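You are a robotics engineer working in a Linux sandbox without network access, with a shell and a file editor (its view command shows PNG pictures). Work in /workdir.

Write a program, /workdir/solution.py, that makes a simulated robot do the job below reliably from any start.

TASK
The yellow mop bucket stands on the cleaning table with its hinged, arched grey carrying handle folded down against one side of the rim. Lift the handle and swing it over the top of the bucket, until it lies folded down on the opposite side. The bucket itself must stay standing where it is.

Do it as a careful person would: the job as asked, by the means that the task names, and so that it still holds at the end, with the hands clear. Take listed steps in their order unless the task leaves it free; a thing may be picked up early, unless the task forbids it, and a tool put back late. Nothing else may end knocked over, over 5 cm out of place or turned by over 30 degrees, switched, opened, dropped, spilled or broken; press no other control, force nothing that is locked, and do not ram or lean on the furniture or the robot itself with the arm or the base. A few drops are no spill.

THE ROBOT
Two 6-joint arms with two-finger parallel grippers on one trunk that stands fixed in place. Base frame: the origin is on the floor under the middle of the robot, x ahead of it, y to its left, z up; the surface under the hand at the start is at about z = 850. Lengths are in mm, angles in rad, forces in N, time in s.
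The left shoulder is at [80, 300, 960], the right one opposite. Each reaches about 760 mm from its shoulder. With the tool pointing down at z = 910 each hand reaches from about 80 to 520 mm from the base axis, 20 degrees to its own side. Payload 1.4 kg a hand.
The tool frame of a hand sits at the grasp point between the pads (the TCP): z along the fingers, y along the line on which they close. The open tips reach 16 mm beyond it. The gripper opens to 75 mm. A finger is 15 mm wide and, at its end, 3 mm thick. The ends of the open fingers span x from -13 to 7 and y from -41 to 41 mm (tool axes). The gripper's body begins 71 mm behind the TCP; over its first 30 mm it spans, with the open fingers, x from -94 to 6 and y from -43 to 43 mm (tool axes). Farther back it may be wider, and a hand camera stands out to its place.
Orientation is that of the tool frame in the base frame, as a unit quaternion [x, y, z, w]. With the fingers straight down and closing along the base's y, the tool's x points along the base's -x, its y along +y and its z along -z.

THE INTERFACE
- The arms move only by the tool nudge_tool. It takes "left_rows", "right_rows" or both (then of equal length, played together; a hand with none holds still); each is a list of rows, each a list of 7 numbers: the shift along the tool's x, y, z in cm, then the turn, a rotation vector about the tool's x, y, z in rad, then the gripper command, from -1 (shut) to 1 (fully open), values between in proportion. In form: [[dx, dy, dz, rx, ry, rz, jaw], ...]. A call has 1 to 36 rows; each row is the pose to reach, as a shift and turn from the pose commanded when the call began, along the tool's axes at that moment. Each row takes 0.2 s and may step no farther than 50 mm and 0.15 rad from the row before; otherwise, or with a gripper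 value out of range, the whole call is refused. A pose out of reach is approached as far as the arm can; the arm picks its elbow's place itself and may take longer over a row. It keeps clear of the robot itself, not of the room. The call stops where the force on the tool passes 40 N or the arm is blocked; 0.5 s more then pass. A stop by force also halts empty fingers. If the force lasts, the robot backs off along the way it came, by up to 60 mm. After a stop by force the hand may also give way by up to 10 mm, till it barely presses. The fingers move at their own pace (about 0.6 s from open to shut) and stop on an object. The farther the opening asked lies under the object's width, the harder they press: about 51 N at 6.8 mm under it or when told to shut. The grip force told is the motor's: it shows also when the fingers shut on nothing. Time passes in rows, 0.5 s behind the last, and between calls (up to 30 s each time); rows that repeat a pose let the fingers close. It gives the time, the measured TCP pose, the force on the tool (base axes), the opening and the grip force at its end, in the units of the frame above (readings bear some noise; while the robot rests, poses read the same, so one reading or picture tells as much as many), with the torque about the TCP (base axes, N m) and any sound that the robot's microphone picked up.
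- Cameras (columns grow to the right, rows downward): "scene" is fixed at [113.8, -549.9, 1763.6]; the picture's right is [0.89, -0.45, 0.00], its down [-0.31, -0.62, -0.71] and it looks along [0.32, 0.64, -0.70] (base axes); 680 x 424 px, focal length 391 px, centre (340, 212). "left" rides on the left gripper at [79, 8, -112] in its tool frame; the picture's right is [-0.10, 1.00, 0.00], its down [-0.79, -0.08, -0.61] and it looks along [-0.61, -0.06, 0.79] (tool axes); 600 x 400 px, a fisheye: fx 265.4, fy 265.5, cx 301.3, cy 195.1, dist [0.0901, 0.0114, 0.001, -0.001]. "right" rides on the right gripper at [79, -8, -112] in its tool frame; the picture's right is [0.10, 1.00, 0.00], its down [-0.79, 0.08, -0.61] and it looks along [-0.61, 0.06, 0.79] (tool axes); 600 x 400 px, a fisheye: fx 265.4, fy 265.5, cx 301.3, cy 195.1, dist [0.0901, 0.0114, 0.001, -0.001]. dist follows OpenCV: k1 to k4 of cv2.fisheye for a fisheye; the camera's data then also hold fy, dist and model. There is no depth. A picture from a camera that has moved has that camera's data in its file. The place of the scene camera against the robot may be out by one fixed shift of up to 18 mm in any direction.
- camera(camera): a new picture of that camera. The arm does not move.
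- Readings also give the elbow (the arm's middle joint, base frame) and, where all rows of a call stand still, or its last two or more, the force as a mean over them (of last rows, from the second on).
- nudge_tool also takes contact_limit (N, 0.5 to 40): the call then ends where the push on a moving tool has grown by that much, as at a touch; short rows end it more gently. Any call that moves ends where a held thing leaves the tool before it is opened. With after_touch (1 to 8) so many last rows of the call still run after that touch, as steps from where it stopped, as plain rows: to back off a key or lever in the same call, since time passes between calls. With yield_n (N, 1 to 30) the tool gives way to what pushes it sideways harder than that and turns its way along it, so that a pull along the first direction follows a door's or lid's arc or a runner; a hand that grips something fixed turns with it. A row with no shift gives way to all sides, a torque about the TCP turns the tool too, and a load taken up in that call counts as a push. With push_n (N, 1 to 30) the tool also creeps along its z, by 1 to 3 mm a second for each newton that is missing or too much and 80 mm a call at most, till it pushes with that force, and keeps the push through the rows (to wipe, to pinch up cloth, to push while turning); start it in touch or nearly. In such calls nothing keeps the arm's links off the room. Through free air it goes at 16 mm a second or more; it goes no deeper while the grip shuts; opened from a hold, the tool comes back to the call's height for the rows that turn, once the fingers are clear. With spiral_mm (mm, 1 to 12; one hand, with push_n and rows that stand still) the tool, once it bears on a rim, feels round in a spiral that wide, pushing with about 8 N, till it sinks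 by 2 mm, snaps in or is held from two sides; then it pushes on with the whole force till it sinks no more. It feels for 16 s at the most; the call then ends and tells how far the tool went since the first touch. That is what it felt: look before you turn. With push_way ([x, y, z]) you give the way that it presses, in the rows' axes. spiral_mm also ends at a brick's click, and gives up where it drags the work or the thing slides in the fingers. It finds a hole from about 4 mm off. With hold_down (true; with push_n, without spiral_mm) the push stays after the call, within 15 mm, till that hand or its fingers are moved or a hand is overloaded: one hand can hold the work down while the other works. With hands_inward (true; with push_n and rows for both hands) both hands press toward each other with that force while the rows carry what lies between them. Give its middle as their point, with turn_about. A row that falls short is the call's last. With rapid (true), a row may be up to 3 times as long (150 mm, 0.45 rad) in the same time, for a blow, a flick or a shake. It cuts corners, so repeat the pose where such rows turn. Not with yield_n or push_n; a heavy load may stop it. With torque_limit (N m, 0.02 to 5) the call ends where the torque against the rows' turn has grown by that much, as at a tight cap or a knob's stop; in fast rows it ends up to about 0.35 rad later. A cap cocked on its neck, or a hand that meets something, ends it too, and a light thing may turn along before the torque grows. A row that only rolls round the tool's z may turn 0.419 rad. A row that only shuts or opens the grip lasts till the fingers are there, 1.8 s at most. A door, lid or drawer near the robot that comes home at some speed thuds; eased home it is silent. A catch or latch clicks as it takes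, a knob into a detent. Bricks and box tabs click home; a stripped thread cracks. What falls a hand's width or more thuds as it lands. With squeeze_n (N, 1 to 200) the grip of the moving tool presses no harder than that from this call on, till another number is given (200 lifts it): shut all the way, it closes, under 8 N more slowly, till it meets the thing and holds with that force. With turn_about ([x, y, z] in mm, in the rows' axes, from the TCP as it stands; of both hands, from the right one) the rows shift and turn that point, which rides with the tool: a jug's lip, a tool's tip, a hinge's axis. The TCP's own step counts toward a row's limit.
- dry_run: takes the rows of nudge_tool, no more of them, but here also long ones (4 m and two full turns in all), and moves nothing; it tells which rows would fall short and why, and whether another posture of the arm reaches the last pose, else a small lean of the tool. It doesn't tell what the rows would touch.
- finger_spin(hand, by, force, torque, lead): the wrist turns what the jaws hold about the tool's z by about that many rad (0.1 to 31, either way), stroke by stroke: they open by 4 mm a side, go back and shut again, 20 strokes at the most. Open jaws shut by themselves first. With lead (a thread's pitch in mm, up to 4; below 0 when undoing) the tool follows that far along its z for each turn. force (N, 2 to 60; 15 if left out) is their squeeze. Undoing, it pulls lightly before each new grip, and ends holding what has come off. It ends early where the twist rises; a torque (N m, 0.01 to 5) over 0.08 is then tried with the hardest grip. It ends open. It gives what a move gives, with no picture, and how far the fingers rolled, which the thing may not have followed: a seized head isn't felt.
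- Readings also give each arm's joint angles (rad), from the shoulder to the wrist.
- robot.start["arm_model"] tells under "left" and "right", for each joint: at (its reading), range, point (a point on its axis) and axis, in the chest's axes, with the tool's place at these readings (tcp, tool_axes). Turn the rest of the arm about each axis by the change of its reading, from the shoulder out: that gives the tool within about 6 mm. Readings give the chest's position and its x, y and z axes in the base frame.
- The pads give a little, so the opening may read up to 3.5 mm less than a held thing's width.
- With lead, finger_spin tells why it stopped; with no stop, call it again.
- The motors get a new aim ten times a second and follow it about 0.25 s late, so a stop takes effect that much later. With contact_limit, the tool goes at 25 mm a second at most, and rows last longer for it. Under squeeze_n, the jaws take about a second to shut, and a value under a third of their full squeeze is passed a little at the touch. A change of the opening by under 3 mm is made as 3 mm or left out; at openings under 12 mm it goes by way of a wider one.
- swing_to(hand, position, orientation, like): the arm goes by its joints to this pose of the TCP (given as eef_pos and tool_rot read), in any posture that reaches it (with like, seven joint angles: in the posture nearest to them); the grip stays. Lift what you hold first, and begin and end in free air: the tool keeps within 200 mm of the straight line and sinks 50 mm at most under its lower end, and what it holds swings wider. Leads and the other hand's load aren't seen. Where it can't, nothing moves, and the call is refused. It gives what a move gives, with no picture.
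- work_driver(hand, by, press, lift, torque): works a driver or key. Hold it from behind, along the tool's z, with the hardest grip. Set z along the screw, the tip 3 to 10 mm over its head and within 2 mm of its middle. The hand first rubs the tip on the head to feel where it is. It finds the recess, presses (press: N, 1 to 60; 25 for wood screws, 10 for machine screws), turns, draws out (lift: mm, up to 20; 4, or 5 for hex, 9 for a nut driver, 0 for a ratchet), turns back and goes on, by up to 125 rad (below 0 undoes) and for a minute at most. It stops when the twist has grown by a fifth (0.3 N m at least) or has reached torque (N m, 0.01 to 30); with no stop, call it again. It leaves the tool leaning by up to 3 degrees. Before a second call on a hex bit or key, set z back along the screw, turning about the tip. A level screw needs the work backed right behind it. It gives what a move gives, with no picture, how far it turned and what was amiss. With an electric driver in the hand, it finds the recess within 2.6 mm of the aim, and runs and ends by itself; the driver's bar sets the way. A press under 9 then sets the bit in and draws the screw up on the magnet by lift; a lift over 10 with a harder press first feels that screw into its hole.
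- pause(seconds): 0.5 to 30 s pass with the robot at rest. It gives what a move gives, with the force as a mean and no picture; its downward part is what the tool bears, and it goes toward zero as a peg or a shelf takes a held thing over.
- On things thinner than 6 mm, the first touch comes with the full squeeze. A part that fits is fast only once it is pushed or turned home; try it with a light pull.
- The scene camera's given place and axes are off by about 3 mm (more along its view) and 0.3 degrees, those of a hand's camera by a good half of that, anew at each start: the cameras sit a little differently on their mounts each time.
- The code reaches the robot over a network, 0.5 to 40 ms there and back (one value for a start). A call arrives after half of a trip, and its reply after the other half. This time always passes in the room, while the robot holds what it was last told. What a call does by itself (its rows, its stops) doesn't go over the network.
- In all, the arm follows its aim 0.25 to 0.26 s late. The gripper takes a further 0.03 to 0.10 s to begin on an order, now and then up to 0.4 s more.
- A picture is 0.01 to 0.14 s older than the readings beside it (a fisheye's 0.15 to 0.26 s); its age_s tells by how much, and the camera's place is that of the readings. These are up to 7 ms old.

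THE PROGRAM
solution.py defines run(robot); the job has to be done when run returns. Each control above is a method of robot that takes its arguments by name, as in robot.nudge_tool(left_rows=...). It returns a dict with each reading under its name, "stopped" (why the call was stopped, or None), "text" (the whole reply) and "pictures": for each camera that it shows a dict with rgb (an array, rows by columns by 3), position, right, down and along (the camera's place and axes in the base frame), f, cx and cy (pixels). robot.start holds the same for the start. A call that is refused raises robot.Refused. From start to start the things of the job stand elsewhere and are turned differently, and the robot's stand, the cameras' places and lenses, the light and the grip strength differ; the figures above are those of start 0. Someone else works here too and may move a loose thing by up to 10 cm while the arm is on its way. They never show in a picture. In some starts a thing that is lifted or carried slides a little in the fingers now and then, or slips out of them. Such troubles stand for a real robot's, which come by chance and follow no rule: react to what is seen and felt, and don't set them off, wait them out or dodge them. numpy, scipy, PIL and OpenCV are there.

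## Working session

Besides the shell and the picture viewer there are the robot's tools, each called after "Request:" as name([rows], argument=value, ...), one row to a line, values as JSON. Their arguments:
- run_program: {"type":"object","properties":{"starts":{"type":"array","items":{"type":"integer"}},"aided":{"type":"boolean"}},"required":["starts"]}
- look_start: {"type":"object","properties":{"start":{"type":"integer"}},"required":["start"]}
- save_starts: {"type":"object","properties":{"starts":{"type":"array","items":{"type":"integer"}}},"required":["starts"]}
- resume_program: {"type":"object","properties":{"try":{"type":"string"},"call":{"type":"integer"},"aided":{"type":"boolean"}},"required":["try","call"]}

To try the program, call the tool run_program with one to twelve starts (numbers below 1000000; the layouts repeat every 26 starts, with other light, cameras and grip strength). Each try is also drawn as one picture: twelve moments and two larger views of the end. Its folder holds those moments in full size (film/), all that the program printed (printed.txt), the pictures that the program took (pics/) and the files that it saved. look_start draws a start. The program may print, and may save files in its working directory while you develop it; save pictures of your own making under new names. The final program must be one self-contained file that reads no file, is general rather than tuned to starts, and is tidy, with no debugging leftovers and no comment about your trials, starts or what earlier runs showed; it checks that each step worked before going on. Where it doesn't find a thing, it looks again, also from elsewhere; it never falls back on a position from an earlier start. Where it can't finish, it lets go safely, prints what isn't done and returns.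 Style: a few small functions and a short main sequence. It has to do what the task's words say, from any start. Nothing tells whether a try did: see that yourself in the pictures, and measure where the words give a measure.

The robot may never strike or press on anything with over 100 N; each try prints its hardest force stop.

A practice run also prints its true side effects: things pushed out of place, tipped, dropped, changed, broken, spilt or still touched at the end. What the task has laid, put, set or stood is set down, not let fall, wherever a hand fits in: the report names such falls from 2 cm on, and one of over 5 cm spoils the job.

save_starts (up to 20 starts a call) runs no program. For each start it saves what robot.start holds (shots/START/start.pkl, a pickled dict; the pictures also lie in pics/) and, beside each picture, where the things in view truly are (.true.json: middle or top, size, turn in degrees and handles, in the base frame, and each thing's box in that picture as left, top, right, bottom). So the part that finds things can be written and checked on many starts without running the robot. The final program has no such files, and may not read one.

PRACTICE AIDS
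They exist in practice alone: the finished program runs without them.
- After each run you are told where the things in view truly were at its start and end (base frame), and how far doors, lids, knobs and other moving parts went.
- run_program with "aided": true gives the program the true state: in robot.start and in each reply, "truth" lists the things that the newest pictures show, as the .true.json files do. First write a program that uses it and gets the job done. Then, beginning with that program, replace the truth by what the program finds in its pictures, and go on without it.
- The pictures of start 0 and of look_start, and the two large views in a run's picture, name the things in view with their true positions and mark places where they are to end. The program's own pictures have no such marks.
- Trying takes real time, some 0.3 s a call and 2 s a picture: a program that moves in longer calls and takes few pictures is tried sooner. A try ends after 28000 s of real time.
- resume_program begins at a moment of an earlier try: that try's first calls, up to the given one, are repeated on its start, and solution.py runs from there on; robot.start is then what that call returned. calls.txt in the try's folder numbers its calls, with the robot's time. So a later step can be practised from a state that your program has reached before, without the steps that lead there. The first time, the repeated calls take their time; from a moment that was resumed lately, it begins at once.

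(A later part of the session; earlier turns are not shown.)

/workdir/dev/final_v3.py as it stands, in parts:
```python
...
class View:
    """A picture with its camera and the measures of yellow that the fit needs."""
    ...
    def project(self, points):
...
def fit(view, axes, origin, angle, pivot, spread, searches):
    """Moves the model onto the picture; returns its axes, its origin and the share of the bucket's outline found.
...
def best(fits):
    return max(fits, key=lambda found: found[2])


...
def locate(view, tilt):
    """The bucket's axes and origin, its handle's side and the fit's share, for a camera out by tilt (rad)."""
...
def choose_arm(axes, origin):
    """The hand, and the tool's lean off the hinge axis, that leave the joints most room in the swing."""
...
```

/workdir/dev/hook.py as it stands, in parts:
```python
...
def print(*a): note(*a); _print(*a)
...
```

View /tmp/s77a.png

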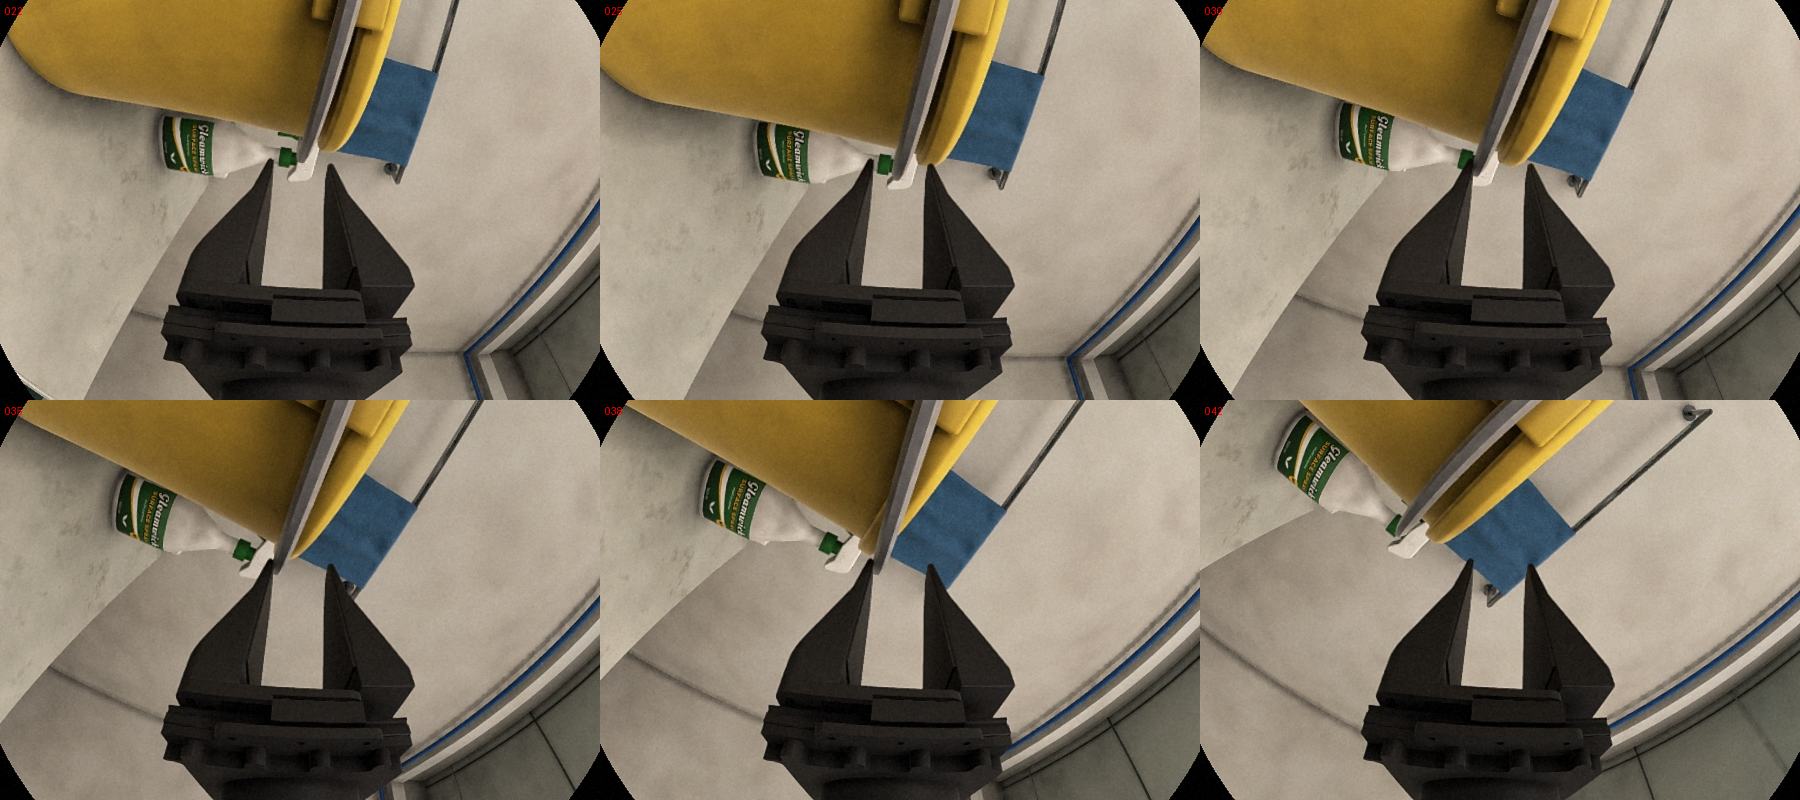

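View /tmp/s77b.png

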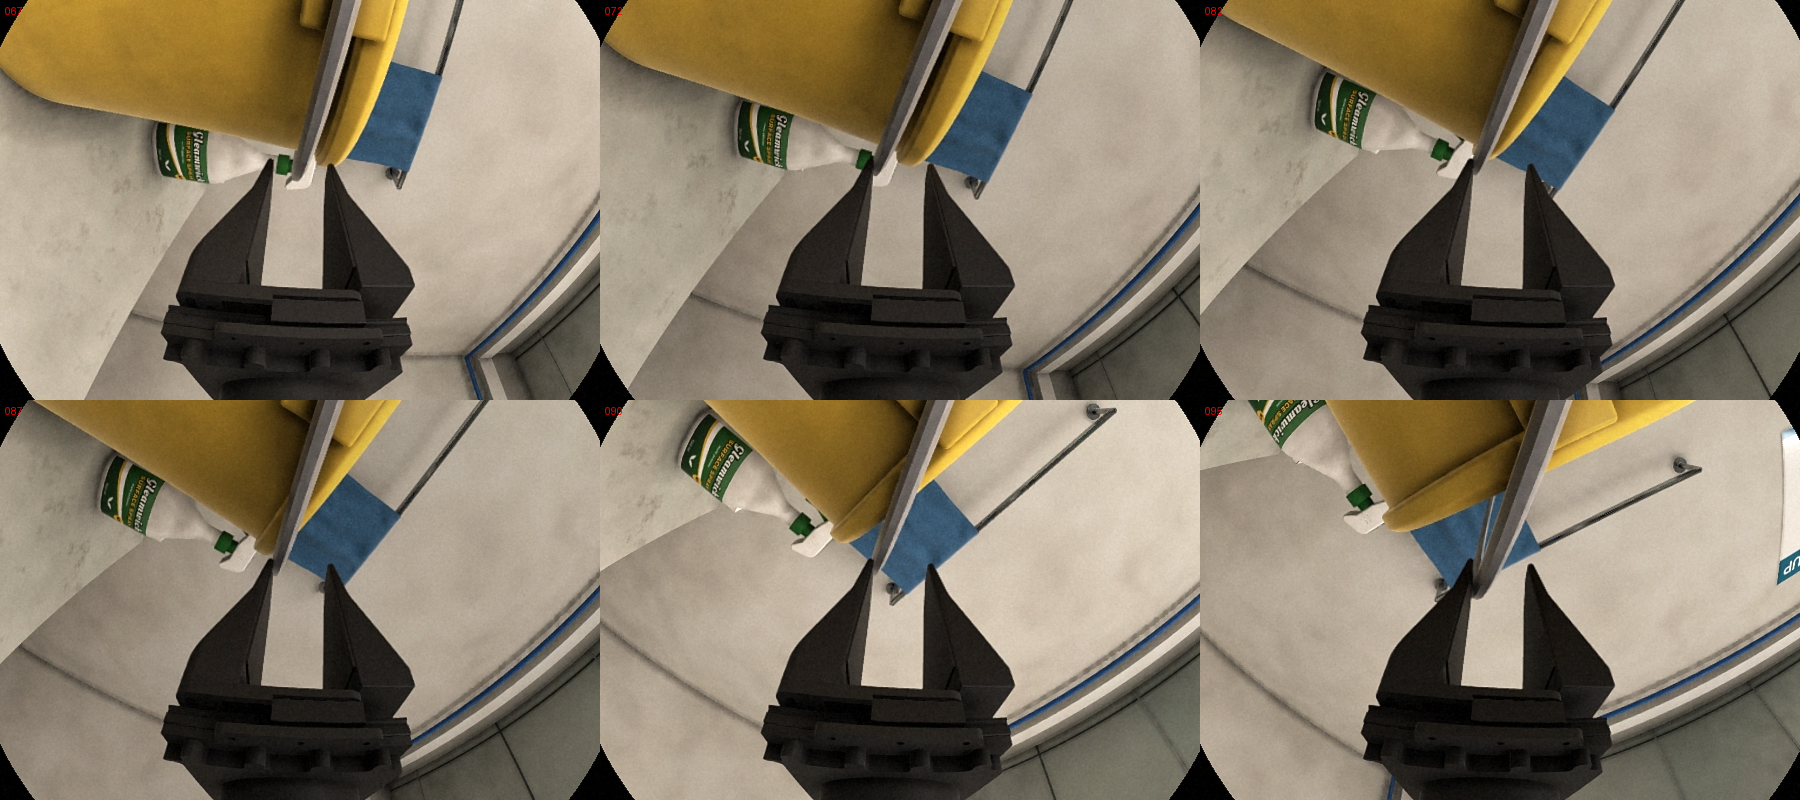

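```bash
cd /workdir && ls dev && cat runs/019_start77/pics/038_right.json && echo && sed -n 1,80p dev/hook.py && sed -n 1,80p dev/stats.py
```

```text
build.sh
cache.py
calib.py
calib2.py
chk.py
core.py
core_old.py
core_v1.py
core_v2.py
e1.py
e2.py
explib.py
faults.py
final_v1.py
final_v2.py
final_v3.py
hook.py
hov.py
hov2.py
kin.py
loc.py
loc2.py
mont.py
occl.py
over.py
over2.py
parkopt.py
reach.py
reach2.py
rect.py
replay.py
replay2.py
sc.py
selfcol.py
shape.json
shape2.json
shiftreach.py
showdbg.py
slip.py
stats.py
stress.py
stress2.py
stress3.py
t1.py
tips.py
track.py
track1.py
variants.py
varstat.py
vis.py
votes.py
votes2.py
zoom.py
{"position": [287.6, 40.2, 1131.7], "right": [-0.0336, 0.4057, 0.9134], "down": [-0.5745, -0.7557, 0.3145], "along": [0.8179, -0.5142, 0.2584], "f": 265.4, "cx": 301.3, "cy": 195.1, "fy": 265.5, "dist": [0.0901, 0.0114, 0.001, -0.001], "model": "fisheye", "age_s": 0.234}


np.set_printoptions(precision=1, suppress=True, linewidth=200)
def _clear(t):
    g=np.array([t[0]/186.8**2,t[1]/136.5**2]); k=np.hypot(t[0]/186.8,t[1]/136.5)
    return (k-1)*k/np.linalg.norm(g)
_out=[]
def note(*a): _out.append(' '.join(map(str,a)))
_print=print
def print(*a): note(*a); _print(*a)
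def DEBUG(s, handle, fits, axes, seen, origin, tip):
    t=(tip-seen)@axes
    note("  look %4.0f share %s"%(np.degrees(handle),' '.join('%.2f'%f[2] for f in fits)),"shift",(origin-s.origin)@s.axes,"tip",t,"ang %.0f clr %.1f"%(np.degrees(np.arctan2(-t[1],t[2])),_clear([t[0],np.hypot(t[1],t[2])])),
          "rot",np.degrees(Rotation.from_matrix(axes@s.axes.T).as_rotvec()))
def DEBUG2(s, angle):
    note("  arc %4.0f lag"%np.degrees(angle),(s.arm.position-s.pose(angle)[0])@s.axes)
_lf=lies_folded
def lies_folded(*a):
    r=_lf(*a); note('     folded?',a[3],r,'%d %.2f'%lies_folded.last); return r
_run = run
def run(robot):
    import pickle
    log=[robot.start]
    class W:
        start=robot.start; Refused=robot.Refused
        def __getattr__(s,n):
            def f(**k):
                r=getattr(robot,n)(**k); log.append(r)
                for t in r.get('truth',[]) or []:
                    if t['name']=='mop bucket handle' and n=='camera': note('     truth #%d'%(len(log)-1),k['camera'],t['now'],t['pivot'],t['axis'][1])
                return r
            return f
    try: _run(W())
    finally: pickle.dump(log,open('log.pkl','wb')); open('notes.txt','w').write('\n'.join(_out)+'\n')
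import sys,re,glob,numpy as np
np.set_printoptions(precision=1,suppress=True,linewidth=200)
allc=[]
for f in sys.argv[1:]:
    L=[];ev=[];lag=[]
    for l in open(f+'/notes.txt'):
        m=re.match(r'\s+look\s+(\S+) share (.*) shift \[(.*?)\] tip \[(.*?)\] ang (\S+) clr (\S+) rot \[(.*?)\]',l)
        if m: L.append((max(map(float,m[2].split())),np.linalg.norm(list(map(float,m[3].split()))),float(m[5]),float(m[6]),np.linalg.norm(list(map(float,m[7].split()))),float(m[4].split()[0])))
        elif l.startswith('  arc'): lag.append(list(map(float,re.search(r'\[(.*)\]',l)[1].split())))
        elif l[0] not in ' [' and 'lies folded' not in l: ev.append((len(L),l.strip()))
    L=np.array(L); c=L[(abs(L[:,2])>54)&(L[:,5]>-172),3]; allc+=list(c)
    print(f[5:],'minshare %.2f'%L[:,0].min(),'first shift %.0f later %.0f'%(L[0,1],L[1:,1].max()),'rot %.1f'%L[:,4].max(),'lag',abs(np.array(lag)).max(0),'clr',c,ev)
print(np.mean(allc),np.std(allc),min(allc),max(allc))
```

```bash
cd /workdir && ls shots | head -50 | tr '\n' ' '; cat > dev/s77.py <<'EOF'
import sys,json,glob,numpy as np,importlib.util
from PIL import Image
spec=importlib.util.spec_from_file_location('S','/workdir/dev/final_v3.py'); S=importlib.util.module_from_spec(spec); spec.loader.exec_module(S)
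np.set_printoptions(precision=1,suppress=True,linewidth=200)
d=sys.argv[1]; hand=sys.argv[2]
def load(p):
    c=json.load(open(p+'.json')); c['rgb']=np.array(Image.open(p+'.png').convert('RGB')); return c
m=1 if hand=='left' else -1
Cm=np.array([[-0.10*m,1,0],[-0.79,-0.08*m,-0.61],[-0.61,-0.06*m,0.79]]).T
u,_,vt=np.linalg.svd(Cm); Cm=u@vt
def tool(c):
    C=np.array([c['right'],c['down'],c['along']]).T
    R=C@Cm.T; return np.array(c['position'])-R@(79,8*m,-112),R
axes,origin,side,share=S.locate(S.View(load(sorted(glob.glob(d+'/pics/*_scene.json'))[1][:-5])),0.005)
print(origin,side,share,np.degrees(np.arctan2(axes[1,0],axes[0,0])),S.choose_arm(axes,origin))
def clear(t):
    g=np.array([t[0]/186.8**2,t[1]/136.5**2]); k=np.hypot(t[0]/186.8,t[1]/136.5)
    return (k-1)*k/np.linalg.norm(g)
sa=axes.copy(); org=origin.copy(); first=True
for f in sorted(glob.glob(d+'/pics/*_%s.json'%hand))[1:]:
    c=load(f[:-5]); p,R=tool(c); tip=p+R@S.FINGER_TIP; v=S.View(c)
    _,y,z=(tip-org)@axes; a=np.arctan2(-y,z); x=(tip-org)@axes[:,0]
    if x<-170: ang=np.sign(a)*S.FOLDED
    else: ang=np.sign(a)*min(abs(a)+S.CAGE_PLAY,S.FOLDED)
    lw=50 if z>100 and x<-190 else 16
    guess=tip+sa@axes.T@(org-tip)
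    spread=(0.002*lw,)*3+(0.3*lw,)*3+(0.05 if x>-170 else 0.002,)
    fits=[S.fit(v,sa,guess,ang,tip,spread,s) for s in ((),(2*lw,16))]
    A,o,sh=S.best(fits)
    if sh<0.85: A,o,sh=S.best([*fits,S.fit(v,A,o,ang,tip,spread,(16,))])
    no=tip+axes@A.T@(o-tip); t=(tip-o)@A
    print(f[-14:-11],'share %.2f'%sh,'read tip',(tip-org)@axes,'shift',(no-org)@axes,'seen tip',t,'r %.1f ang %.0f clr %.1f'%(np.hypot(t[1],t[2]),np.degrees(np.arctan2(-t[1],t[2])),clear([t[0],np.hypot(t[1],t[2])])),'rot',np.degrees(S.Rotation.from_matrix(A@axes.T).as_rotvec()))
    if sh>0.55: sa,org=A,no
EOF
python3 dev/s77.py runs/019_start77 right
```

```text
0 1 10 11 12 13 14 15 16 17 18 19 2 20 21 22 23 24 25 3 4 5 6 7 8 9 [ 586.6   68.3 1096. ] 1 0.9761904761904762 3.602368452738322 ('right', np.float64(0.0))
009 share 0.84 read tip [-210.3  -84.4  130.6] shift [-11.9  -6.8  29.8] seen tip [-198.4  -77.6  100.8] r 127.2 ang 38 clr 65.7 rot [ 6.9 -4.2  0.7]
015 share 0.92 read tip [-211.3  -80.4   54.4] shift [-2.4 -0.1  3.8] seen tip [-208.9  -80.3   50.6] r 94.9 ang 58 clr 53.1 rot [ 6.5 -3.3  0.6]
018 share 0.92 read tip [-211.2  -81.2   -1.8] shift [-1.6  2.3 -1.6] seen tip [-209.6  -83.5   -0.2] r 83.5 ang 90 clr 47.4 rot [ 6.7 -3.  -0. ]
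022 share 0.93 read tip [-181.   -80.2   -4.6] shift [0.1 1.3 1.5] seen tip [-181.2  -81.6   -6.2] r 81.8 ang 94 clr 23.5 rot [ 6.4 -3.5  0. ]
025 share 0.92 read tip [-157.8  -80.5   -3.6] shift [-0.6  1.7  0.1] seen tip [-157.1  -82.2   -3.7] r 82.3 ang 93 clr 5.8 rot [ 6.1 -3.7 -0.9]
030 share 0.95 read tip [-155.6  -81.5    7.9] shift [0.8 0.3 0.8] seen tip [-156.3  -81.9    7.1] r 82.2 ang 85 clr 5.1 rot [ 5.7 -3.6 -1. ]
035 share 0.93 read tip [-157.3  -78.9   22.3] shift [-0.4  2.8  0.8] seen tip [-156.9  -81.7   21.6] r 84.5 ang 75 clr 7.1 rot [ 5.4 -3.8 -1.6]
038 share 0.92 read tip [-158.1  -78.6   32.6] shift [-1.7  0.5  1.1] seen tip [-156.3  -79.1   31.5] r 85.1 ang 68 clr 7.1 rot [ 6.  -3.9 -1.3]
042 share 0.91 read tip [-159.4  -65.9   44.5] shift [ 0.2  0.6 -3.5] seen tip [-159.6  -66.6   48.1] r 82.1 ang 54 clr 7.4 rot [ 6.4 -3.  -1.6]
051 share 0.85 read tip [-193.3  -87.2   98.7] shift [-2.5 -2.2  0.4] seen tip [-190.8  -85.1   98.2] r 130.0 ang 41 clr 62.4 rot [ 7.  -3.4 -0.9]
055 share 0.95 read tip [-209.1  -83.6   54.6] shift [ 1.  -1.   0.2] seen tip [-210.1  -82.6   54.4] r 98.9 ang 57 clr 56.4 rot [ 6.8 -3.  -1.6]
058 share 0.91 read tip [-209.4  -84.7   -2.9] shift [ 0.5  0.6 -1.6] seen tip [-209.9  -85.3   -1.3] r 85.3 ang 91 clr 48.6 rot [ 6.8 -2.8 -1.5]
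063 share 0.88 read tip [-178.4  -82.5   -6.3] shift [-1.   1.   1.6] seen tip [-177.4  -83.5   -7.8] r 83.9 ang 95 clr 21.8 rot [ 6.3 -3.7 -1.8]
067 share 0.96 read tip [-156.2  -83.    -3.3] shift [ 2.  -1.1  0.4] seen tip [-158.2  -82.    -3.8] r 82.0 ang 93 clr 6.3 rot [ 6.3 -3.6 -1.7]
072 share 0.95 read tip [-156.1  -82.5    8.1] shift [-0.   0.7  0.6] seen tip [-156.   -83.2    7.5] r 83.5 ang 85 clr 5.8 rot [ 5.4 -3.8 -1.7]
082 share 0.88 read tip [-157.9  -79.3   22.3] shift [-1.3  2.8  0.8] seen tip [-156.6  -82.1   21.5] r 84.9 ang 75 clr 7.2 rot [ 6.1 -4.1 -2.5]
087 share 0.89 read tip [-160.   -75.6   32.9] shift [-0.2 -0.3 -0.3] seen tip [-159.8  -75.2   33.1] r 82.2 ang 66 clr 7.6 rot [ 6.1 -3.3 -1.5]
090 share 0.91 read tip [-159.1  -68.1   43.8] shift [ 2.8 -0.8 -1.9] seen tip [-161.9  -67.3   45.7] r 81.3 ang 56 clr 8.5 rot [ 6.5 -3.  -1.6]
095 share 0.98 read tip [-135.3  -51.4   61.6] shift [ 1.2 -0.9 -1.1] seen tip [-136.5  -50.5   62.7] r 80.5 ang 39 clr -9.8 rot [ 6.4 -3.2 -1.5]
102 share 0.98 read tip [-133.   -22.1   77.8] shift [-1.3  1.9 -0.5] seen tip [-131.7  -24.    78.3] r 81.9 ang 17 clr -11.9 rot [ 6.7 -2.8 -1. ]
112 share 0.78 read tip [-132.5   25.8   77.3] shift [-2.6 -3.7 -4.5] seen tip [-130.    29.5   81.9] r 87.0 ang -20 clr -8.9 rot [ 7.5 -0.9 -0.7]
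117 share 0.77 read tip [-132.4   46.    61.7] shift [ 2.7  4.9 -2.8] seen tip [-135.1   41.1   64.5] r 76.5 ang -33 clr -13.8 rot [ 5.8 -0.5 -0.8]
123 share 0.74 read tip [-145.7   59.2   51.8] shift [-1.2 -0.4 -1.5] seen tip [-144.5   59.6   53.3] r 80.0 ang -48 clr -4.8 rot [ 5.9  0.3 -1.5]
126 share 0.72 read tip [-159.9   63.7   42.6] shift [-2.1 -0.1 -2.4] seen tip [-157.8   63.7   45. ] r 78.0 ang -55 clr 3.3 rot [ 5.5  1.5 -1.9]
131 share 0.81 read tip [-160.3   71.1   35. ] shift [2.  1.1 1.6] seen tip [-162.3   70.    33.4] r 77.6 ang -65 clr 6.3 rot [ 6.4  0.5 -2.2]
134 share 0.97 read tip [-157.6   75.7   26.6] shift [ 0.2 -1.2  2.6] seen tip [-157.7   77.    24. ] r 80.6 ang -73 clr 5.0 rot [ 7.6 -1.4 -2.5]
138 share 0.78 read tip [-157.2   79.8   15.2] shift [-0.3  0.9 -1.3] seen tip [-157.    78.9   16.5] r 80.6 ang -78 clr 4.5 rot [ 7.5 -0.9 -3. ]
141 share 0.73 read tip [-157.2   79.3    7.2] shift [ 0.3 -0.2 -0.1] seen tip [-157.5   79.5    7.2] r 79.9 ang -85 clr 4.3 rot [ 7.5 -0.6 -2.6]
144 share 0.97 read tip [-158.2   78.8   -3. ] shift [-5.2 -1.7  0.7] seen tip [-153.    80.5   -3.7] r 80.6 ang -93 clr 1.5 rot [ 8.  -1.8 -3.4]
147 share 0.99 read tip [-206.9   85.1  -16.8] shift [-1.7 -0.1 -1.5] seen tip [-205.2   85.2  -15.3] r 86.6 ang -100 clr 45.4 rot [ 7.6 -0.6 -2. ]
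```

```bash
cd /workdir && cat dev/tips.py | head -60; echo ------; cat dev/slip.py | head -60; echo -----; ls runs | tr '\n' ' '
```

```text
import pickle,glob,sys
from core import *
from scipy.optimize import least_squares
np.set_printoptions(precision=1,suppress=True,linewidth=200)
def tips(pic,last,hand):
    v=View(pic); p=np.array(last[hand+'_eef_pos']); R=Rotation.from_quat(last[hand+'_tool_rot']).as_matrix(); w=last[hand+'_grip_width']
    out=[]
    for s in(-1,1):
        u=v.project(p+R@(3,s*(w/2+1),16)); x0,y0=np.round(u).astype(int)
        g=pic['rgb'][y0-20:y0+20,x0-14:x0+14].mean(-1); g=cv2.resize(g,None,fx=4,fy=4,interpolation=cv2.INTER_CUBIC)
        m=g<(np.median(g[:20])+g.min())/2; n,l=cv2.connectedComponents(m.astype(np.uint8)); k=l.flat[np.argmin(g+1000*(np.arange(160)[:,None]<140))]
        ys,xs=np.nonzero(l==k); y=ys.min(); out.append(np.array([(xs[ys<y+4].mean()+.5)/4-.5+x0-14,y/4-.5+y0-20]))
    r=least_squares(lambda a:np.r_[v.project(p+R@(a[0],a[1]-(w/2+1),a[2]))-out[0],v.project(p+R@(a[0],a[1]+(w/2+1),a[2]))-out[1]],[0,0,16.])
    r2=least_squares(lambda a:np.r_[v.project(p+R@(a[0],a[1]-(w/2+1),16))-out[0],v.project(p+R@(a[0],a[1]+(w/2+1),16))-out[1]],[0,0.])
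    return w,r.x,r2.x
if __name__=='__main__':
  for i in range(0,26,2):
    s=pickle.load(open(f'../shots/{i}/start.pkl','rb'))
    print(i,*tips(s['pictures']['left'],s,'left')[1:],*tips(s['pictures']['right'],s,'right')[1:])
  for f in sorted(glob.glob('../runs/00[56]*/log.pkl')):
    log=pickle.load(open(f,'rb')); h=list(log[8]['pictures'])[0]
    print(f,h,*tips(log[0]['pictures'][h],log[0],h),*tips(log[8]['pictures'][h],log[7],h))
------

def _carry(self, side):
    self.carrying = True
    for station in side * np.radians([84, 75, 66]):
        self.arc(station); self.look(np.clip(self.angle() + side*CAGE_PLAY, -FOLDED, FOLDED), 16)
    a=self.angle()
    for k in range(1,14):
        self.arm.line(*self.pose(a, BESIDE_RIM-1.6*k), 4)
        sides=self.look(self.angle()+side*.1, 16); note('   handle',np.degrees(fit.angle).round(1),sides)
        if sides and side in sides: break
    self.carrying=False
Swing.carry_over=_carry
-----
003_start0 004_start0 005_start0 006_start1 006_start18 006_start21 006_start7 007_start18 007_start21 007_start4 007_start7 008_start4 009_start0 009_start1 009_start3 010_start26 010_start27 010_start28 010_start29 010_start30 010_start31 010_start32 010_start33 010_start34 010_start35 010_start36 010_start37 011_start0 011_start1 011_start15 011_start18 011_start19 011_start21 011_start3 011_start4 011_start5 011_start6 011_start8 011_start9 012_start38 012_start39 012_start40 012_start41 012_start42 012_start43 012_start44 012_start45 012_start46 012_start47 012_start48 012_start49 013_start42 013_start46 013_start48 014_start15 014_start18 014_start19 014_start21 014_start24 014_start30 014_start36 014_start42 014_start46 014_start48 015_start50 015_start51 015_start52 015_start53 015_start54 015_start55 015_start56 015_start57 015_start58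 015_start59 015_start60 015_start61 016_start62 016_start63 016_start64 016_start65 016_start66 016_start67 016_start68 016_start69 016_start70 016_start71 016_start72 016_start73 017_start51 018_start26 018_start27 018_start29 018_start30 018_start31 018_start32 018_start34 018_start35 018_start44 019_start74 019_start75 019_start76 019_start77 019_start78 019_start79 019_start80 019_start81 019_start82 019_start83 019_start84 019_start85 020_start86 020_start87 020_start88 020_start89 020_start90 020_start91 020_start92 020_start93 020_start94 020_start95 020_start96 020_start97 
```

```bash
cd /workdir && cat > dev/tips2.py <<'EOF'
import sys,json,glob,numpy as np,cv2,importlib.util
from PIL import Image
from scipy.optimize import least_squares
spec=importlib.util.spec_from_file_location('S','/workdir/dev/final_v3.py'); S=importlib.util.module_from_spec(spec); spec.loader.exec_module(S)
np.set_printoptions(precision=1,suppress=True,linewidth=200)
def load(p):
    c=json.load(open(p+'.json')); c['rgb']=np.array(Image.open(p+'.png').convert('RGB')); return c
def tool(c,m):
    Cm=np.array([[-0.10*m,1,0],[-0.79,-0.08*m,-0.61],[-0.61,-0.06*m,0.79]]).T
    u,_,vt=np.linalg.svd(Cm); Cm=u@vt
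    C=np.array([c['right'],c['down'],c['along']]).T
    R=C@Cm.T; return np.array(c['position'])-R@(79,8*m,-112),R
rows=[]
for d in sorted(glob.glob('runs/01[02569]_*')+glob.glob('runs/02*')):
    hand='left' if len(glob.glob(d+'/pics/*_left.json'))>len(glob.glob(d+'/pics/*_right.json')) else 'right'
    fs=sorted(glob.glob(d+'/pics/*_%s.json'%hand))[1:]
    if len(fs)<10: continue
    m=1 if hand=='left' else -1
    cs=[load(f[:-5]) for f in fs]; c=cs[0]
    img=np.percentile([x['rgb'].mean(-1) for x in cs],70,axis=0).astype(np.float32)
    v=S.View(c); p,R=tool(c,m); w=30; out=[]
    for s in(-1,1):
        u=v.project(p+R@(3,s*(w/2+1),16)); x0,y0=np.round(u).astype(int)
        g=img[y0-20:y0+20,x0-14:x0+14]; g=cv2.resize(g,None,fx=4,fy=4,interpolation=cv2.INTER_CUBIC)
        mk=g<(np.median(g[:20])+g.min())/2; n,l=cv2.connectedComponents(mk.astype(np.uint8)); k=l.flat[np.argmin(g+1000*(np.arange(160)[:,None]<140))]
        ys,xs=np.nonzero(l==k); y=ys.min(); out.append(np.array([(xs[ys<y+4].mean()+.5)/4-.5+x0-14,y/4-.5+y0-20]))
    r2=least_squares(lambda a:np.r_[v.project(p+R@(a[0],a[1]-(w/2+1),16))-out[0],v.project(p+R@(a[0],a[1]+(w/2+1),16))-out[1]],[0,0.])
    rows.append((m,*r2.x)); print(d[5:],hand,out[0],out[1],r2.x,'f',c['f'],c['cx'],c['cy'])
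rows=np.array(rows)
for m in (1,-1): print(m,rows[rows[:,0]==m,1:].mean(0),rows[rows[:,0]==m,1:].std(0))
EOF
python3 dev/tips2.py
```

```text
010_start26 left [272.9 163.8] [332.2 158.5] [4.5 1.2] f 265.4 301.3 195.1
010_start27 right [272.7 158. ] [330.8 162.8] [ 5.  -0.3] f 265.4 301.3 195.1
010_start28 left [271.  159.8] [331.5 154.5] [7.1 0.8] f 265.4 301.3 195.1
010_start29 left [271.5 160. ] [330.3 155. ] [6.8 0.5] f 265.4 301.3 195.1
010_start30 right [273.5 156. ] [332.6 161.8] [6.  0.3] f 265.4 301.3 195.1
010_start31 right [270.7 156. ] [330.8 161.5] [ 6. -1.] f 265.4 301.3 195.1
010_start32 right [273.2 154.5] [333.2 160. ] [7.1 0.3] f 265.4 301.3 195.1
010_start33 right [270.3 156. ] [330.3 161.2] [ 6.1 -1.3] f 265.4 301.3 195.1
010_start34 left [271.7 161.5] [329.1 156.8] [5.8 0.2] f 265.4 301.3 195.1
010_start35 left [270.9 162.2] [330.1 157.2] [5.5 0.2] f 265.4 301.3 195.1
010_start36 right [270.  157.5] [330.6 162.8] [ 5.1 -1.2] f 265.4 301.3 195.1
010_start37 left [266.  160.5] [325.7 155. ] [ 7.  -2.3] f 265.4 301.3 195.1
012_start38 right [269.7 157.2] [331.  162.8] [ 5.2 -1.2] f 265.4 301.3 195.1
012_start39 left [270.4 161.8] [329.  156.5] [ 5.9 -0.2] f 265.4 301.3 195.1
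012_start40 left [266.7 161.5] [327. 156.] [ 6.3 -1.8] f 265.4 301.3 195.1
012_start41 left [266.1 157. ] [327.3 152. ] [ 9.  -1.6] f 265.4 301.3 195.1
012_start42 left [272.5 162. ] [332.2 157. ] [5.5 1.2] f 265.4 301.3 195.1
012_start43 right [272.7 156.8] [332.2 162.5] [5.6 0. ] f 265.4 301.3 195.1
012_start44 right [271.3 154.8] [331.8 160. ] [ 6.9 -0.7] f 265.4 301.3 195.1
012_start45 right [272.9 157.8] [334.5 163.8] [4.9 0.8] f 265.4 301.3 195.1
012_start46 right [270.3 154. ] [329.5 159.5] [ 7.2 -1.6] f 265.4 301.3 195.1
012_start47 left [268.  160.5] [328.1 155.5] [ 6.7 -1. ] f 265.4 301.3 195.1
012_start48 right [271. 157.] [331.5 162.2] [ 5.5 -0.7] f 265.4 301.3 195.1
012_start49 left [269.8 161. ] [331.2 156. ] [6.3 0.3] f 265.4 301.3 195.1
015_start50 left [273.4 162.2] [332.8 157.2] [5.3 1.6] f 265.4 301.3 195.1
015_start51 right [272.5 155.5] [332.1 161. ] [ 6.4 -0.2] f 265.4 301.3 195.1
015_start52 left [272.9 161.5] [333.9 156. ] [6.  1.9] f 265.4 301.3 195.1
015_start53 right [271.9 155.5] [332.4 160.5] [ 6.6 -0.3] f 265.4 301.3 195.1
015_start54 left [271.9 161.2] [332.3 156. ] [6.1 1.2] f 265.4 301.3 195.1
015_start55 left [268.9 161.2] [328.7 156. ] [ 6.3 -0.7] f 265.4 301.3 195.1
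015_start56 right [275.3 154.2] [335.7 159.8] [7.4 1.5] f 265.4 301.3 195.1
015_start57 right [272.  155.5] [331.6 160.8] [ 6.5 -0.5] f 265.4 301.3 195.1
015_start58 right [269.9 152. ] [331.6 157.2] [ 8.6 -1.3] f 265.4 301.3 195.1
015_start59 right [269.2 154.8] [331.2 160.2] [ 6.8 -1.4] f 265.4 301.3 195.1
015_start60 left [272.1 158.2] [332.7 153.5] [7.8 1.5] f 265.4 301.3 195.1
015_start61 left [270.8 158.2] [333.3 152.8] [8.1 1.3] f 265.4 301.3 195.1
016_start62 right [272.6 159. ] [332.  164.2] [4.3 0.1] f 265.4 301.3 195.1
016_start63 left [271.4 159.2] [331.7 153.8] [7.5 1. ] f 265.4 301.3 195.1
016_start64 right [270.9 155.2] [329.7 160.8] [ 6.5 -1.3] f 265.4 301.3 195.1
016_start65 left [270.5 159. ] [330.6 153.8] [7.6 0.4] f 265.4 301.3 195.1
016_start66 left [269.8 161.8] [329.1 156.5] [ 5.9 -0.4] f 265.4 301.3 195.1
016_start67 left [271.7 159.8] [332.2 154.8] [7.  1.1] f 265.4 301.3 195.1
016_start68 left [269.7 161. ] [328.8 155.8] [ 6.4 -0.4] f 265.4 301.3 195.1
016_start69 right [271.9 158.2] [331.2 163.8] [ 4.6 -0.4] f 265.4 301.3 195.1
016_start70 right [268.8 152.2] [329.5 157.5] [ 8.4 -2.1] f 265.4 301.3 195.1
016_start71 right [272.1 160. ] [332.8 165.8] [3.5 0.2] f 265.4 301.3 195.1
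016_start72 right [271.1 158.5] [330.4 163.5] [ 4.6 -0.8] f 265.4 301.3 195.1
016_start73 left [268.6 157.8] [330.2 152.2] [ 8.5 -0.1] f 265.4 301.3 195.1
019_start74 right [274.  157.2] [332.9 162.5] [5.4 0.6] f 265.4 301.3 195.1
019_start75 left [269.9 159.2] [329.7 154.2] [ 7.4 -0. ] f 265.4 301.3 195.1
019_start76 left [270.9 160.5] [330.2 155.2] [6.6 0.3] f 265.4 301.3 195.1
019_start77 right [270. 158.] [330.4 163.2] [ 4.8 -1.2] f 265.4 301.3 195.1
019_start78 left [273.2 160.5] [332.3 155.8] [6.4 1.5] f 265.4 301.3 195.1
019_start79 right [268.9 153.5] [329.  158.5] [ 7.7 -2.2] f 265.4 301.3 195.1
019_start80 left [271.3 162.8] [331.2 157.2] [5.3 0.6] f 265.4 301.3 195.1
019_start81 left [269.9 158.2] [331.8 153.2] [8.  0.6] f 265.4 301.3 195.1
019_start82 right [269.5 152.5] [328.8 158. ] [ 8.1 -2.1] f 265.4 301.3 195.1
019_start83 right [271.9 155. ] [331.5 160.5] [ 6.7 -0.5] f 265.4 301.3 195.1
019_start84 right [271.7 154.8] [332.5 160. ] [ 7.  -0.3] f 265.4 301.3 195.1
019_start85 right [270.  151.5] [331.9 157. ] [ 8.9 -1.2] f 265.4 301.3 195.1
020_start86 left [270.1 163.2] [331.3 158. ] [4.9 0.3] f 265.4 301.3 195.1
020_start87 left [266.7 160.5] [325.4 155.2] [ 6.9 -2.2] f 265.4 301.3 195.1
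020_start88 right [270.1 154.8] [330.5 160.2] [ 6.8 -1.3] f 265.4 301.3 195.1
020_start89 left [271.1 163.5] [329.9 158.2] [4.7 0.1] f 265.4 301.3 195.1
020_start90 right [273.6 159.2] [333.3 164.2] [4.3 0.7] f 265.4 301.3 195.1
020_start91 left [270.  157.5] [329.  152.2] [ 8.6 -0. ] f 265.4 301.3 195.1
020_start92 left [273.7 158. ] [333.9 153. ] [8.  2.3] f 265.4 301.3 195.1
020_start93 left [268.1 163. ] [328.  157.8] [ 5.2 -1.2] f 265.4 301.3 195.1
020_start94 left [271.1 157.5] [330.1 152. ] [8.6 0.6] f 265.4 301.3 195.1
020_start95 right [271.1 154. ] [331.3 160. ] [ 7.2 -0.9] f 265.4 301.3 195.1
020_start96 right [274.9 154.5] [333.6 159.5] [7.3 0.8] f 265.4 301.3 195.1
020_start97 right [270.8 157.8] [330.7 163.5] [ 4.8 -0.9] f 265.4 301.3 195.1
1 [6.6 0.2] [1.2 1.1]
-1 [ 6.2 -0.6] [1.3 0.9]
```

Request:
run_program(starts=[98,99,100,101,102,103,104,105,106,107,108,109])

```text
start 98: the program ran to its end; ended at 77 s after 91 calls; force stops 0; side effects: none; picture: runs/021_start98/film.png
truly, at the start (base frame, mm): mop bucket handle middle [628.0, -70.0, 1091.0], turned to 93.0 degrees (shut 93.0, open -93.0); sponge middle [540.0, 400.0, 866.0]; spray bottle middle [740.0, -250.0, 985.0], turned -90.0 degrees; mop bucket middle [618.0, 22.0, 995.0], turned 6.0 degrees; water jug middle [780.0, 350.0, 922.0], turned -90.0 degrees; spray bottle trigger middle [740.0, -213.0, 1075.0], turned to -0.0 degrees (shut 0.0, open 20.0)
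truly, at the end (base frame, mm): mop bucket handle middle [608.0, 114.0, 1091.0], turned to -93.0 degrees (shut 93.0, open -93.0); sponge middle [540.0, 400.0, 866.0]
truly, parts that move: mop bucket handle turns from 93 (shut) to -93 (open) degrees: 93 at the start, -93 to 93 on the way, -93 at the end; spray bottle trigger turns from 0 (shut) to 20 (open) degrees: -0 at the start, -0 to -0 on the way, -0 at the end
The handle lies folded down on the other side.

start 99: the program ran to its end; ended at 75 s after 84 calls; force stops 0; side effects: none; picture: runs/021_start99/film.png
truly, at the start (base frame, mm): mop bucket handle middle [554.0, 47.0, 1091.0], turned to 93.0 degrees (shut 93.0, open -93.0); sponge middle [540.0, 500.0, 866.0]; mop bucket middle [579.0, 136.0, 995.0], turned -16.0 degrees; spray bottle middle [740.0, -150.0, 985.0], turned -90.0 degrees; spray bottle trigger middle [740.0, -113.0, 1075.0], turned to -0.0 degrees (shut 0.0, open 20.0)
truly, at the end (base frame, mm): mop bucket handle middle [604.0, 225.0, 1091.0], turned to -93.0 degrees (shut 93.0, open -93.0); sponge middle [540.0, 500.0, 866.0]
truly, parts that move: mop bucket handle turns from 93 (shut) to -93 (open) degrees: 93 at the start, -93 to 93 on the way, -93 at the end; spray bottle trigger turns from 0 (shut) to 20 (open) degrees: -0 at the start, -0 to -0 on the way, -0 at the end
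The handle lies folded down on the other side.

start 100: the program ran to its end; ended at 81 s after 90 calls; force stops 0; side effects: none; picture: runs/021_start100/film.png
truly, at the start (base frame, mm): mop bucket handle middle [550.0, -30.0, 1091.0], turned to 93.0 degrees (shut 93.0, open -93.0); sponge middle [540.0, 400.0, 866.0]; mop bucket middle [524.0, 59.0, 995.0], turned 16.0 degrees; spray bottle middle [740.0, -250.0, 985.0], turned -90.0 degrees; water jug middle [780.0, 350.0, 922.0], turned -90.0 degrees; spray bottle trigger middle [740.0, -213.0, 1075.0], turned to -0.0 degrees (shut 0.0, open 20.0)
truly, at the end (base frame, mm): mop bucket handle middle [498.0, 148.0, 1091.0], turned to -93.0 degrees (shut 93.0, open -93.0); sponge middle [540.0, 400.0, 866.0]
truly, parts that move: mop bucket handle turns from 93 (shut) to -93 (open) degrees: 93 at the start, -93 to 93 on the way, -93 at the end; spray bottle trigger turns from 0 (shut) to 20 (open) degrees: -0 at the start, -0 to -0 on the way, -0 at the end
The handle lies folded down on the other side.

start 101: the program ran to its end; ended at 69 s after 80 calls; force stops 0; side effects: none; picture: runs/021_start101/film.png
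truly, at the start (base frame, mm): mop bucket handle middle [528.0, 42.0, 1091.0], turned to 93.0 degrees (shut 93.0, open -93.0); sponge middle [540.0, 450.0, 866.0]; mop bucket middle [533.0, 135.0, 995.0], turned -3.0 degrees; spray bottle middle [740.0, -200.0, 985.0], turned -90.0 degrees; spray bottle trigger middle [740.0, -163.0, 1075.0], turned to -0.0 degrees (shut 0.0, open 20.0)
truly, at the end (base frame, mm): mop bucket handle middle [538.0, 227.0, 1091.0], turned to -93.0 degrees (shut 93.0, open -93.0); sponge middle [540.0, 450.0, 866.0]
truly, parts that move: mop bucket handle turns from 93 (shut) to -93 (open) degrees: 93 at the start, -93 to 93 on the way, -93 at the end; spray bottle trigger turns from 0 (shut) to 20 (open) degrees: -0 at the start, -0 to -0 on the way, -0 at the end
The handle lies folded down on the other side.

start 102: the program ran to its end; ended at 72 s after 82 calls; force stops 0; side effects: none; picture: runs/021_start102/film.png
truly, at the start (base frame, mm): mop bucket handle middle [497.0, -89.0, 1091.0], turned to 93.0 degrees (shut 93.0, open -93.0); sponge middle [490.0, 400.0, 866.0]; spray bottle middle [690.0, -250.0, 985.0], turned -90.0 degrees; mop bucket middle [502.0, 4.0, 995.0], turned -3.0 degrees; water jug middle [730.0, 350.0, 922.0], turned -90.0 degrees; spray bottle trigger middle [690.0, -213.0, 1075.0], turned to -0.0 degrees (shut 0.0, open 20.0)
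truly, at the end (base frame, mm): mop bucket handle middle [507.0, 96.0, 1091.0], turned to -93.0 degrees (shut 93.0, open -93.0); sponge middle [490.0, 400.0, 866.0]
truly, parts that move: mop bucket handle turns from 93 (shut) to -93 (open) degrees: 93 at the start, -93 to 93 on the way, -93 at the end; spray bottle trigger turns from 0 (shut) to 20 (open) degrees: -0 at the start, -0 to -0 on the way, -0 at the end
The handle lies folded down on the other side.

start 103: the program ran to its end; ended at 74 s after 87 calls; force stops 0; side effects: none; picture: runs/021_start103/film.png
truly, at the start (base frame, mm): mop bucket handle middle [599.0, -21.0, 1091.0], turned to 93.0 degrees (shut 93.0, open -93.0); sponge middle [490.0, 500.0, 866.0]; mop bucket middle [593.0, 71.0, 995.0], turned 4.0 degrees; spray bottle middle [690.0, -150.0, 985.0], turned -90.0 degrees; water jug middle [730.0, 450.0, 922.0], turned -90.0 degrees; spray bottle trigger middle [690.0, -113.0, 1075.0], turned to -0.0 degrees (shut 0.0, open 20.0)
truly, at the end (base frame, mm): mop bucket handle middle [587.0, 164.0, 1091.0], turned to -93.0 degrees (shut 93.0, open -93.0); sponge middle [490.0, 500.0, 866.0]
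truly, parts that move: mop bucket handle turns from 93 (shut) to -93 (open) degrees: 93 at the start, -93 to 93 on the way, -93 at the end; spray bottle trigger turns from 0 (shut) to 20 (open) degrees: -0 at the start, -0 to -0 on the way, -0 at the end
The handle lies folded down on the other side.

start 104: the program ran to its end; ended at 70 s after 82 calls; force stops 0; side effects: none; picture: runs/021_start104/film.png
truly, at the start (base frame, mm): mop bucket handle middle [513.0, -37.0, 1091.0], turned to 93.0 degrees (shut 93.0, open -93.0); sponge middle [490.0, 450.0, 866.0]; mop bucket middle [532.0, 54.0, 995.0], turned -12.0 degrees; spray bottle middle [690.0, -200.0, 985.0], turned -90.0 degrees; water jug middle [730.0, 400.0, 922.0], turned -90.0 degrees; spray bottle trigger middle [690.0, -163.0, 1075.0], turned to -0.0 degrees (shut 0.0, open 20.0)
truly, at the end (base frame, mm): mop bucket handle middle [551.0, 145.0, 1091.0], turned to -93.0 degrees (shut 93.0, open -93.0); sponge middle [490.0, 450.0, 866.0]
truly, parts that move: mop bucket handle turns from 93 (shut) to -93 (open) degrees: 93 at the start, -93 to 93 on the way, -93 at the end; spray bottle trigger turns from 0 (shut) to 20 (open) degrees: -0 at the start, -0 to -0 on the way, -0 at the end
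The handle lies folded down on the other side.

start 105: the program ran to its end; ended at 84 s after 93 calls; force stops 0; side effects: none; picture: runs/021_start105/film.png
truly, at the start (base frame, mm): mop bucket handle middle [609.0, -62.0, 1091.0], turned to 93.0 degrees (shut 93.0, open -93.0); sponge middle [540.0, 400.0, 866.0]; mop bucket middle [571.0, 22.0, 995.0], turned 24.0 degrees; spray bottle middle [740.0, -250.0, 985.0], turned -90.0 degrees; water jug middle [780.0, 350.0, 922.0], turned -90.0 degrees; spray bottle trigger middle [740.0, -213.0, 1075.0], turned to -0.0 degrees (shut 0.0, open 20.0)
truly, at the end (base frame, mm): mop bucket handle middle [533.0, 106.0, 1091.0], turned to -93.0 degrees (shut 93.0, open -93.0); sponge middle [540.0, 400.0, 866.0]
truly, parts that move: mop bucket handle turns from 93 (shut) to -93 (open) degrees: 93 at the start, -93 to 93 on the way, -93 at the end; spray bottle trigger turns from 0 (shut) to 20 (open) degrees: -0 at the start, -0 to -0 on the way, -0 at the end
The handle lies folded down on the other side.

start 106: the program ran to its end; ended at 74 s after 86 calls; force stops 0; side effects: none; picture: runs/021_start106/film.png
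truly, at the start (base frame, mm): mop bucket handle middle [556.0, 20.0, 1091.0], turned to 93.0 degrees (shut 93.0, open -93.0); sponge middle [490.0, 500.0, 866.0]; mop bucket middle [570.0, 112.0, 995.0], turned -9.0 degrees; spray bottle middle [690.0, -150.0, 985.0], turned -90.0 degrees; water jug middle [730.0, 450.0, 922.0], turned -90.0 degrees; spray bottle trigger middle [690.0, -113.0, 1075.0], turned to -0.0 degrees (shut 0.0, open 20.0)
truly, at the end (base frame, mm): mop bucket handle middle [584.0, 204.0, 1091.0], turned to -93.0 degrees (shut 93.0, open -93.0); sponge middle [490.0, 500.0, 866.0]
truly, parts that move: mop bucket handle turns from 93 (shut) to -93 (open) degrees: 93 at the start, -93 to 93 on the way, -93 at the end; spray bottle trigger turns from 0 (shut) to 20 (open) degrees: -0 at the start, -0 to -0 on the way, -0 at the end
The handle lies folded down on the other side.

start 107: the program ran to its end; ended at 68 s after 80 calls; force stops 0; side effects: none; picture: runs/021_start107/film.png
truly, at the start (base frame, mm): mop bucket handle middle [583.0, 37.0, 1091.0], turned to 93.0 degrees (shut 93.0, open -93.0); sponge middle [540.0, 450.0, 866.0]; mop bucket middle [591.0, 129.0, 995.0], turned -5.0 degrees; spray bottle middle [740.0, -200.0, 985.0], turned -90.0 degrees; water jug middle [780.0, 400.0, 922.0], turned -90.0 degrees; spray bottle trigger middle [740.0, -163.0, 1075.0], turned to -0.0 degrees (shut 0.0, open 20.0)
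truly, at the end (base frame, mm): mop bucket handle middle [599.0, 222.0, 1091.0], turned to -93.0 degrees (shut 93.0, open -93.0); sponge middle [540.0, 450.0, 866.0]
truly, parts that move: mop bucket handle turns from 93 (shut) to -93 (open) degrees: 93 at the start, -93 to 93 on the way, -93 at the end; spray bottle trigger turns from 0 (shut) to 20 (open) degrees: -0 at the start, -0 to -0 on the way, -0 at the end
The handle lies folded down on the other side.

start 108: the program ran to its end; ended at 79 s after 89 calls; force stops 0; side effects: none; picture: runs/021_start108/film.png
truly, at the start (base frame, mm): mop bucket handle middle [541.0, -14.0, 1091.0], turned to 93.0 degrees (shut 93.0, open -93.0); sponge middle [490.0, 450.0, 866.0]; mop bucket middle [519.0, 76.0, 995.0], turned 14.0 degrees; spray bottle middle [690.0, -200.0, 985.0], turned -90.0 degrees; water jug middle [730.0, 400.0, 922.0], turned -90.0 degrees; spray bottle trigger middle [690.0, -163.0, 1075.0], turned to -0.0 degrees (shut 0.0, open 20.0)
truly, at the end (base frame, mm): mop bucket handle middle [497.0, 166.0, 1091.0], turned to -93.0 degrees (shut 93.0, open -93.0); sponge middle [490.0, 450.0, 866.0]
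truly, parts that move: mop bucket handle turns from 93 (shut) to -93 (open) degrees: 93 at the start, -93 to 93 on the way, -93 at the end; spray bottle trigger turns from 0 (shut) to 20 (open) degrees: -0 at the start, -0 to -0 on the way, -0 at the end
The handle lies folded down on the other side.

start 109: the program ran to its end; ended at 76 s after 85 calls; force stops 0; side effects: none; picture: runs/021_start109/film.png
truly, at the start (base frame, mm): mop bucket handle middle [520.0, -58.0, 1091.0], turned to 93.0 degrees (shut 93.0, open -93.0); sponge middle [490.0, 450.0, 866.0]; mop bucket middle [505.0, 34.0, 995.0], turned 9.0 degrees; spray bottle middle [690.0, -200.0, 985.0], turned -90.0 degrees; water jug middle [730.0, 400.0, 922.0], turned -90.0 degrees; spray bottle trigger middle [690.0, -163.0, 1075.0], turned to -0.0 degrees (shut 0.0, open 20.0)
truly, at the end (base frame, mm): mop bucket handle middle [491.0, 126.0, 1091.0], turned to -93.0 degrees (shut 93.0, open -93.0); sponge middle [490.0, 450.0, 866.0]
truly, parts that move: mop bucket handle turns from 93 (shut) to -93 (open) degrees: 93 at the start, -93 to 93 on the way, -93 at the end; spray bottle trigger turns from 0 (shut) to 20 (open) degrees: -0 at the start, -0 to -0 on the way, -0 at the end
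The handle lies folded down on the other side.
```

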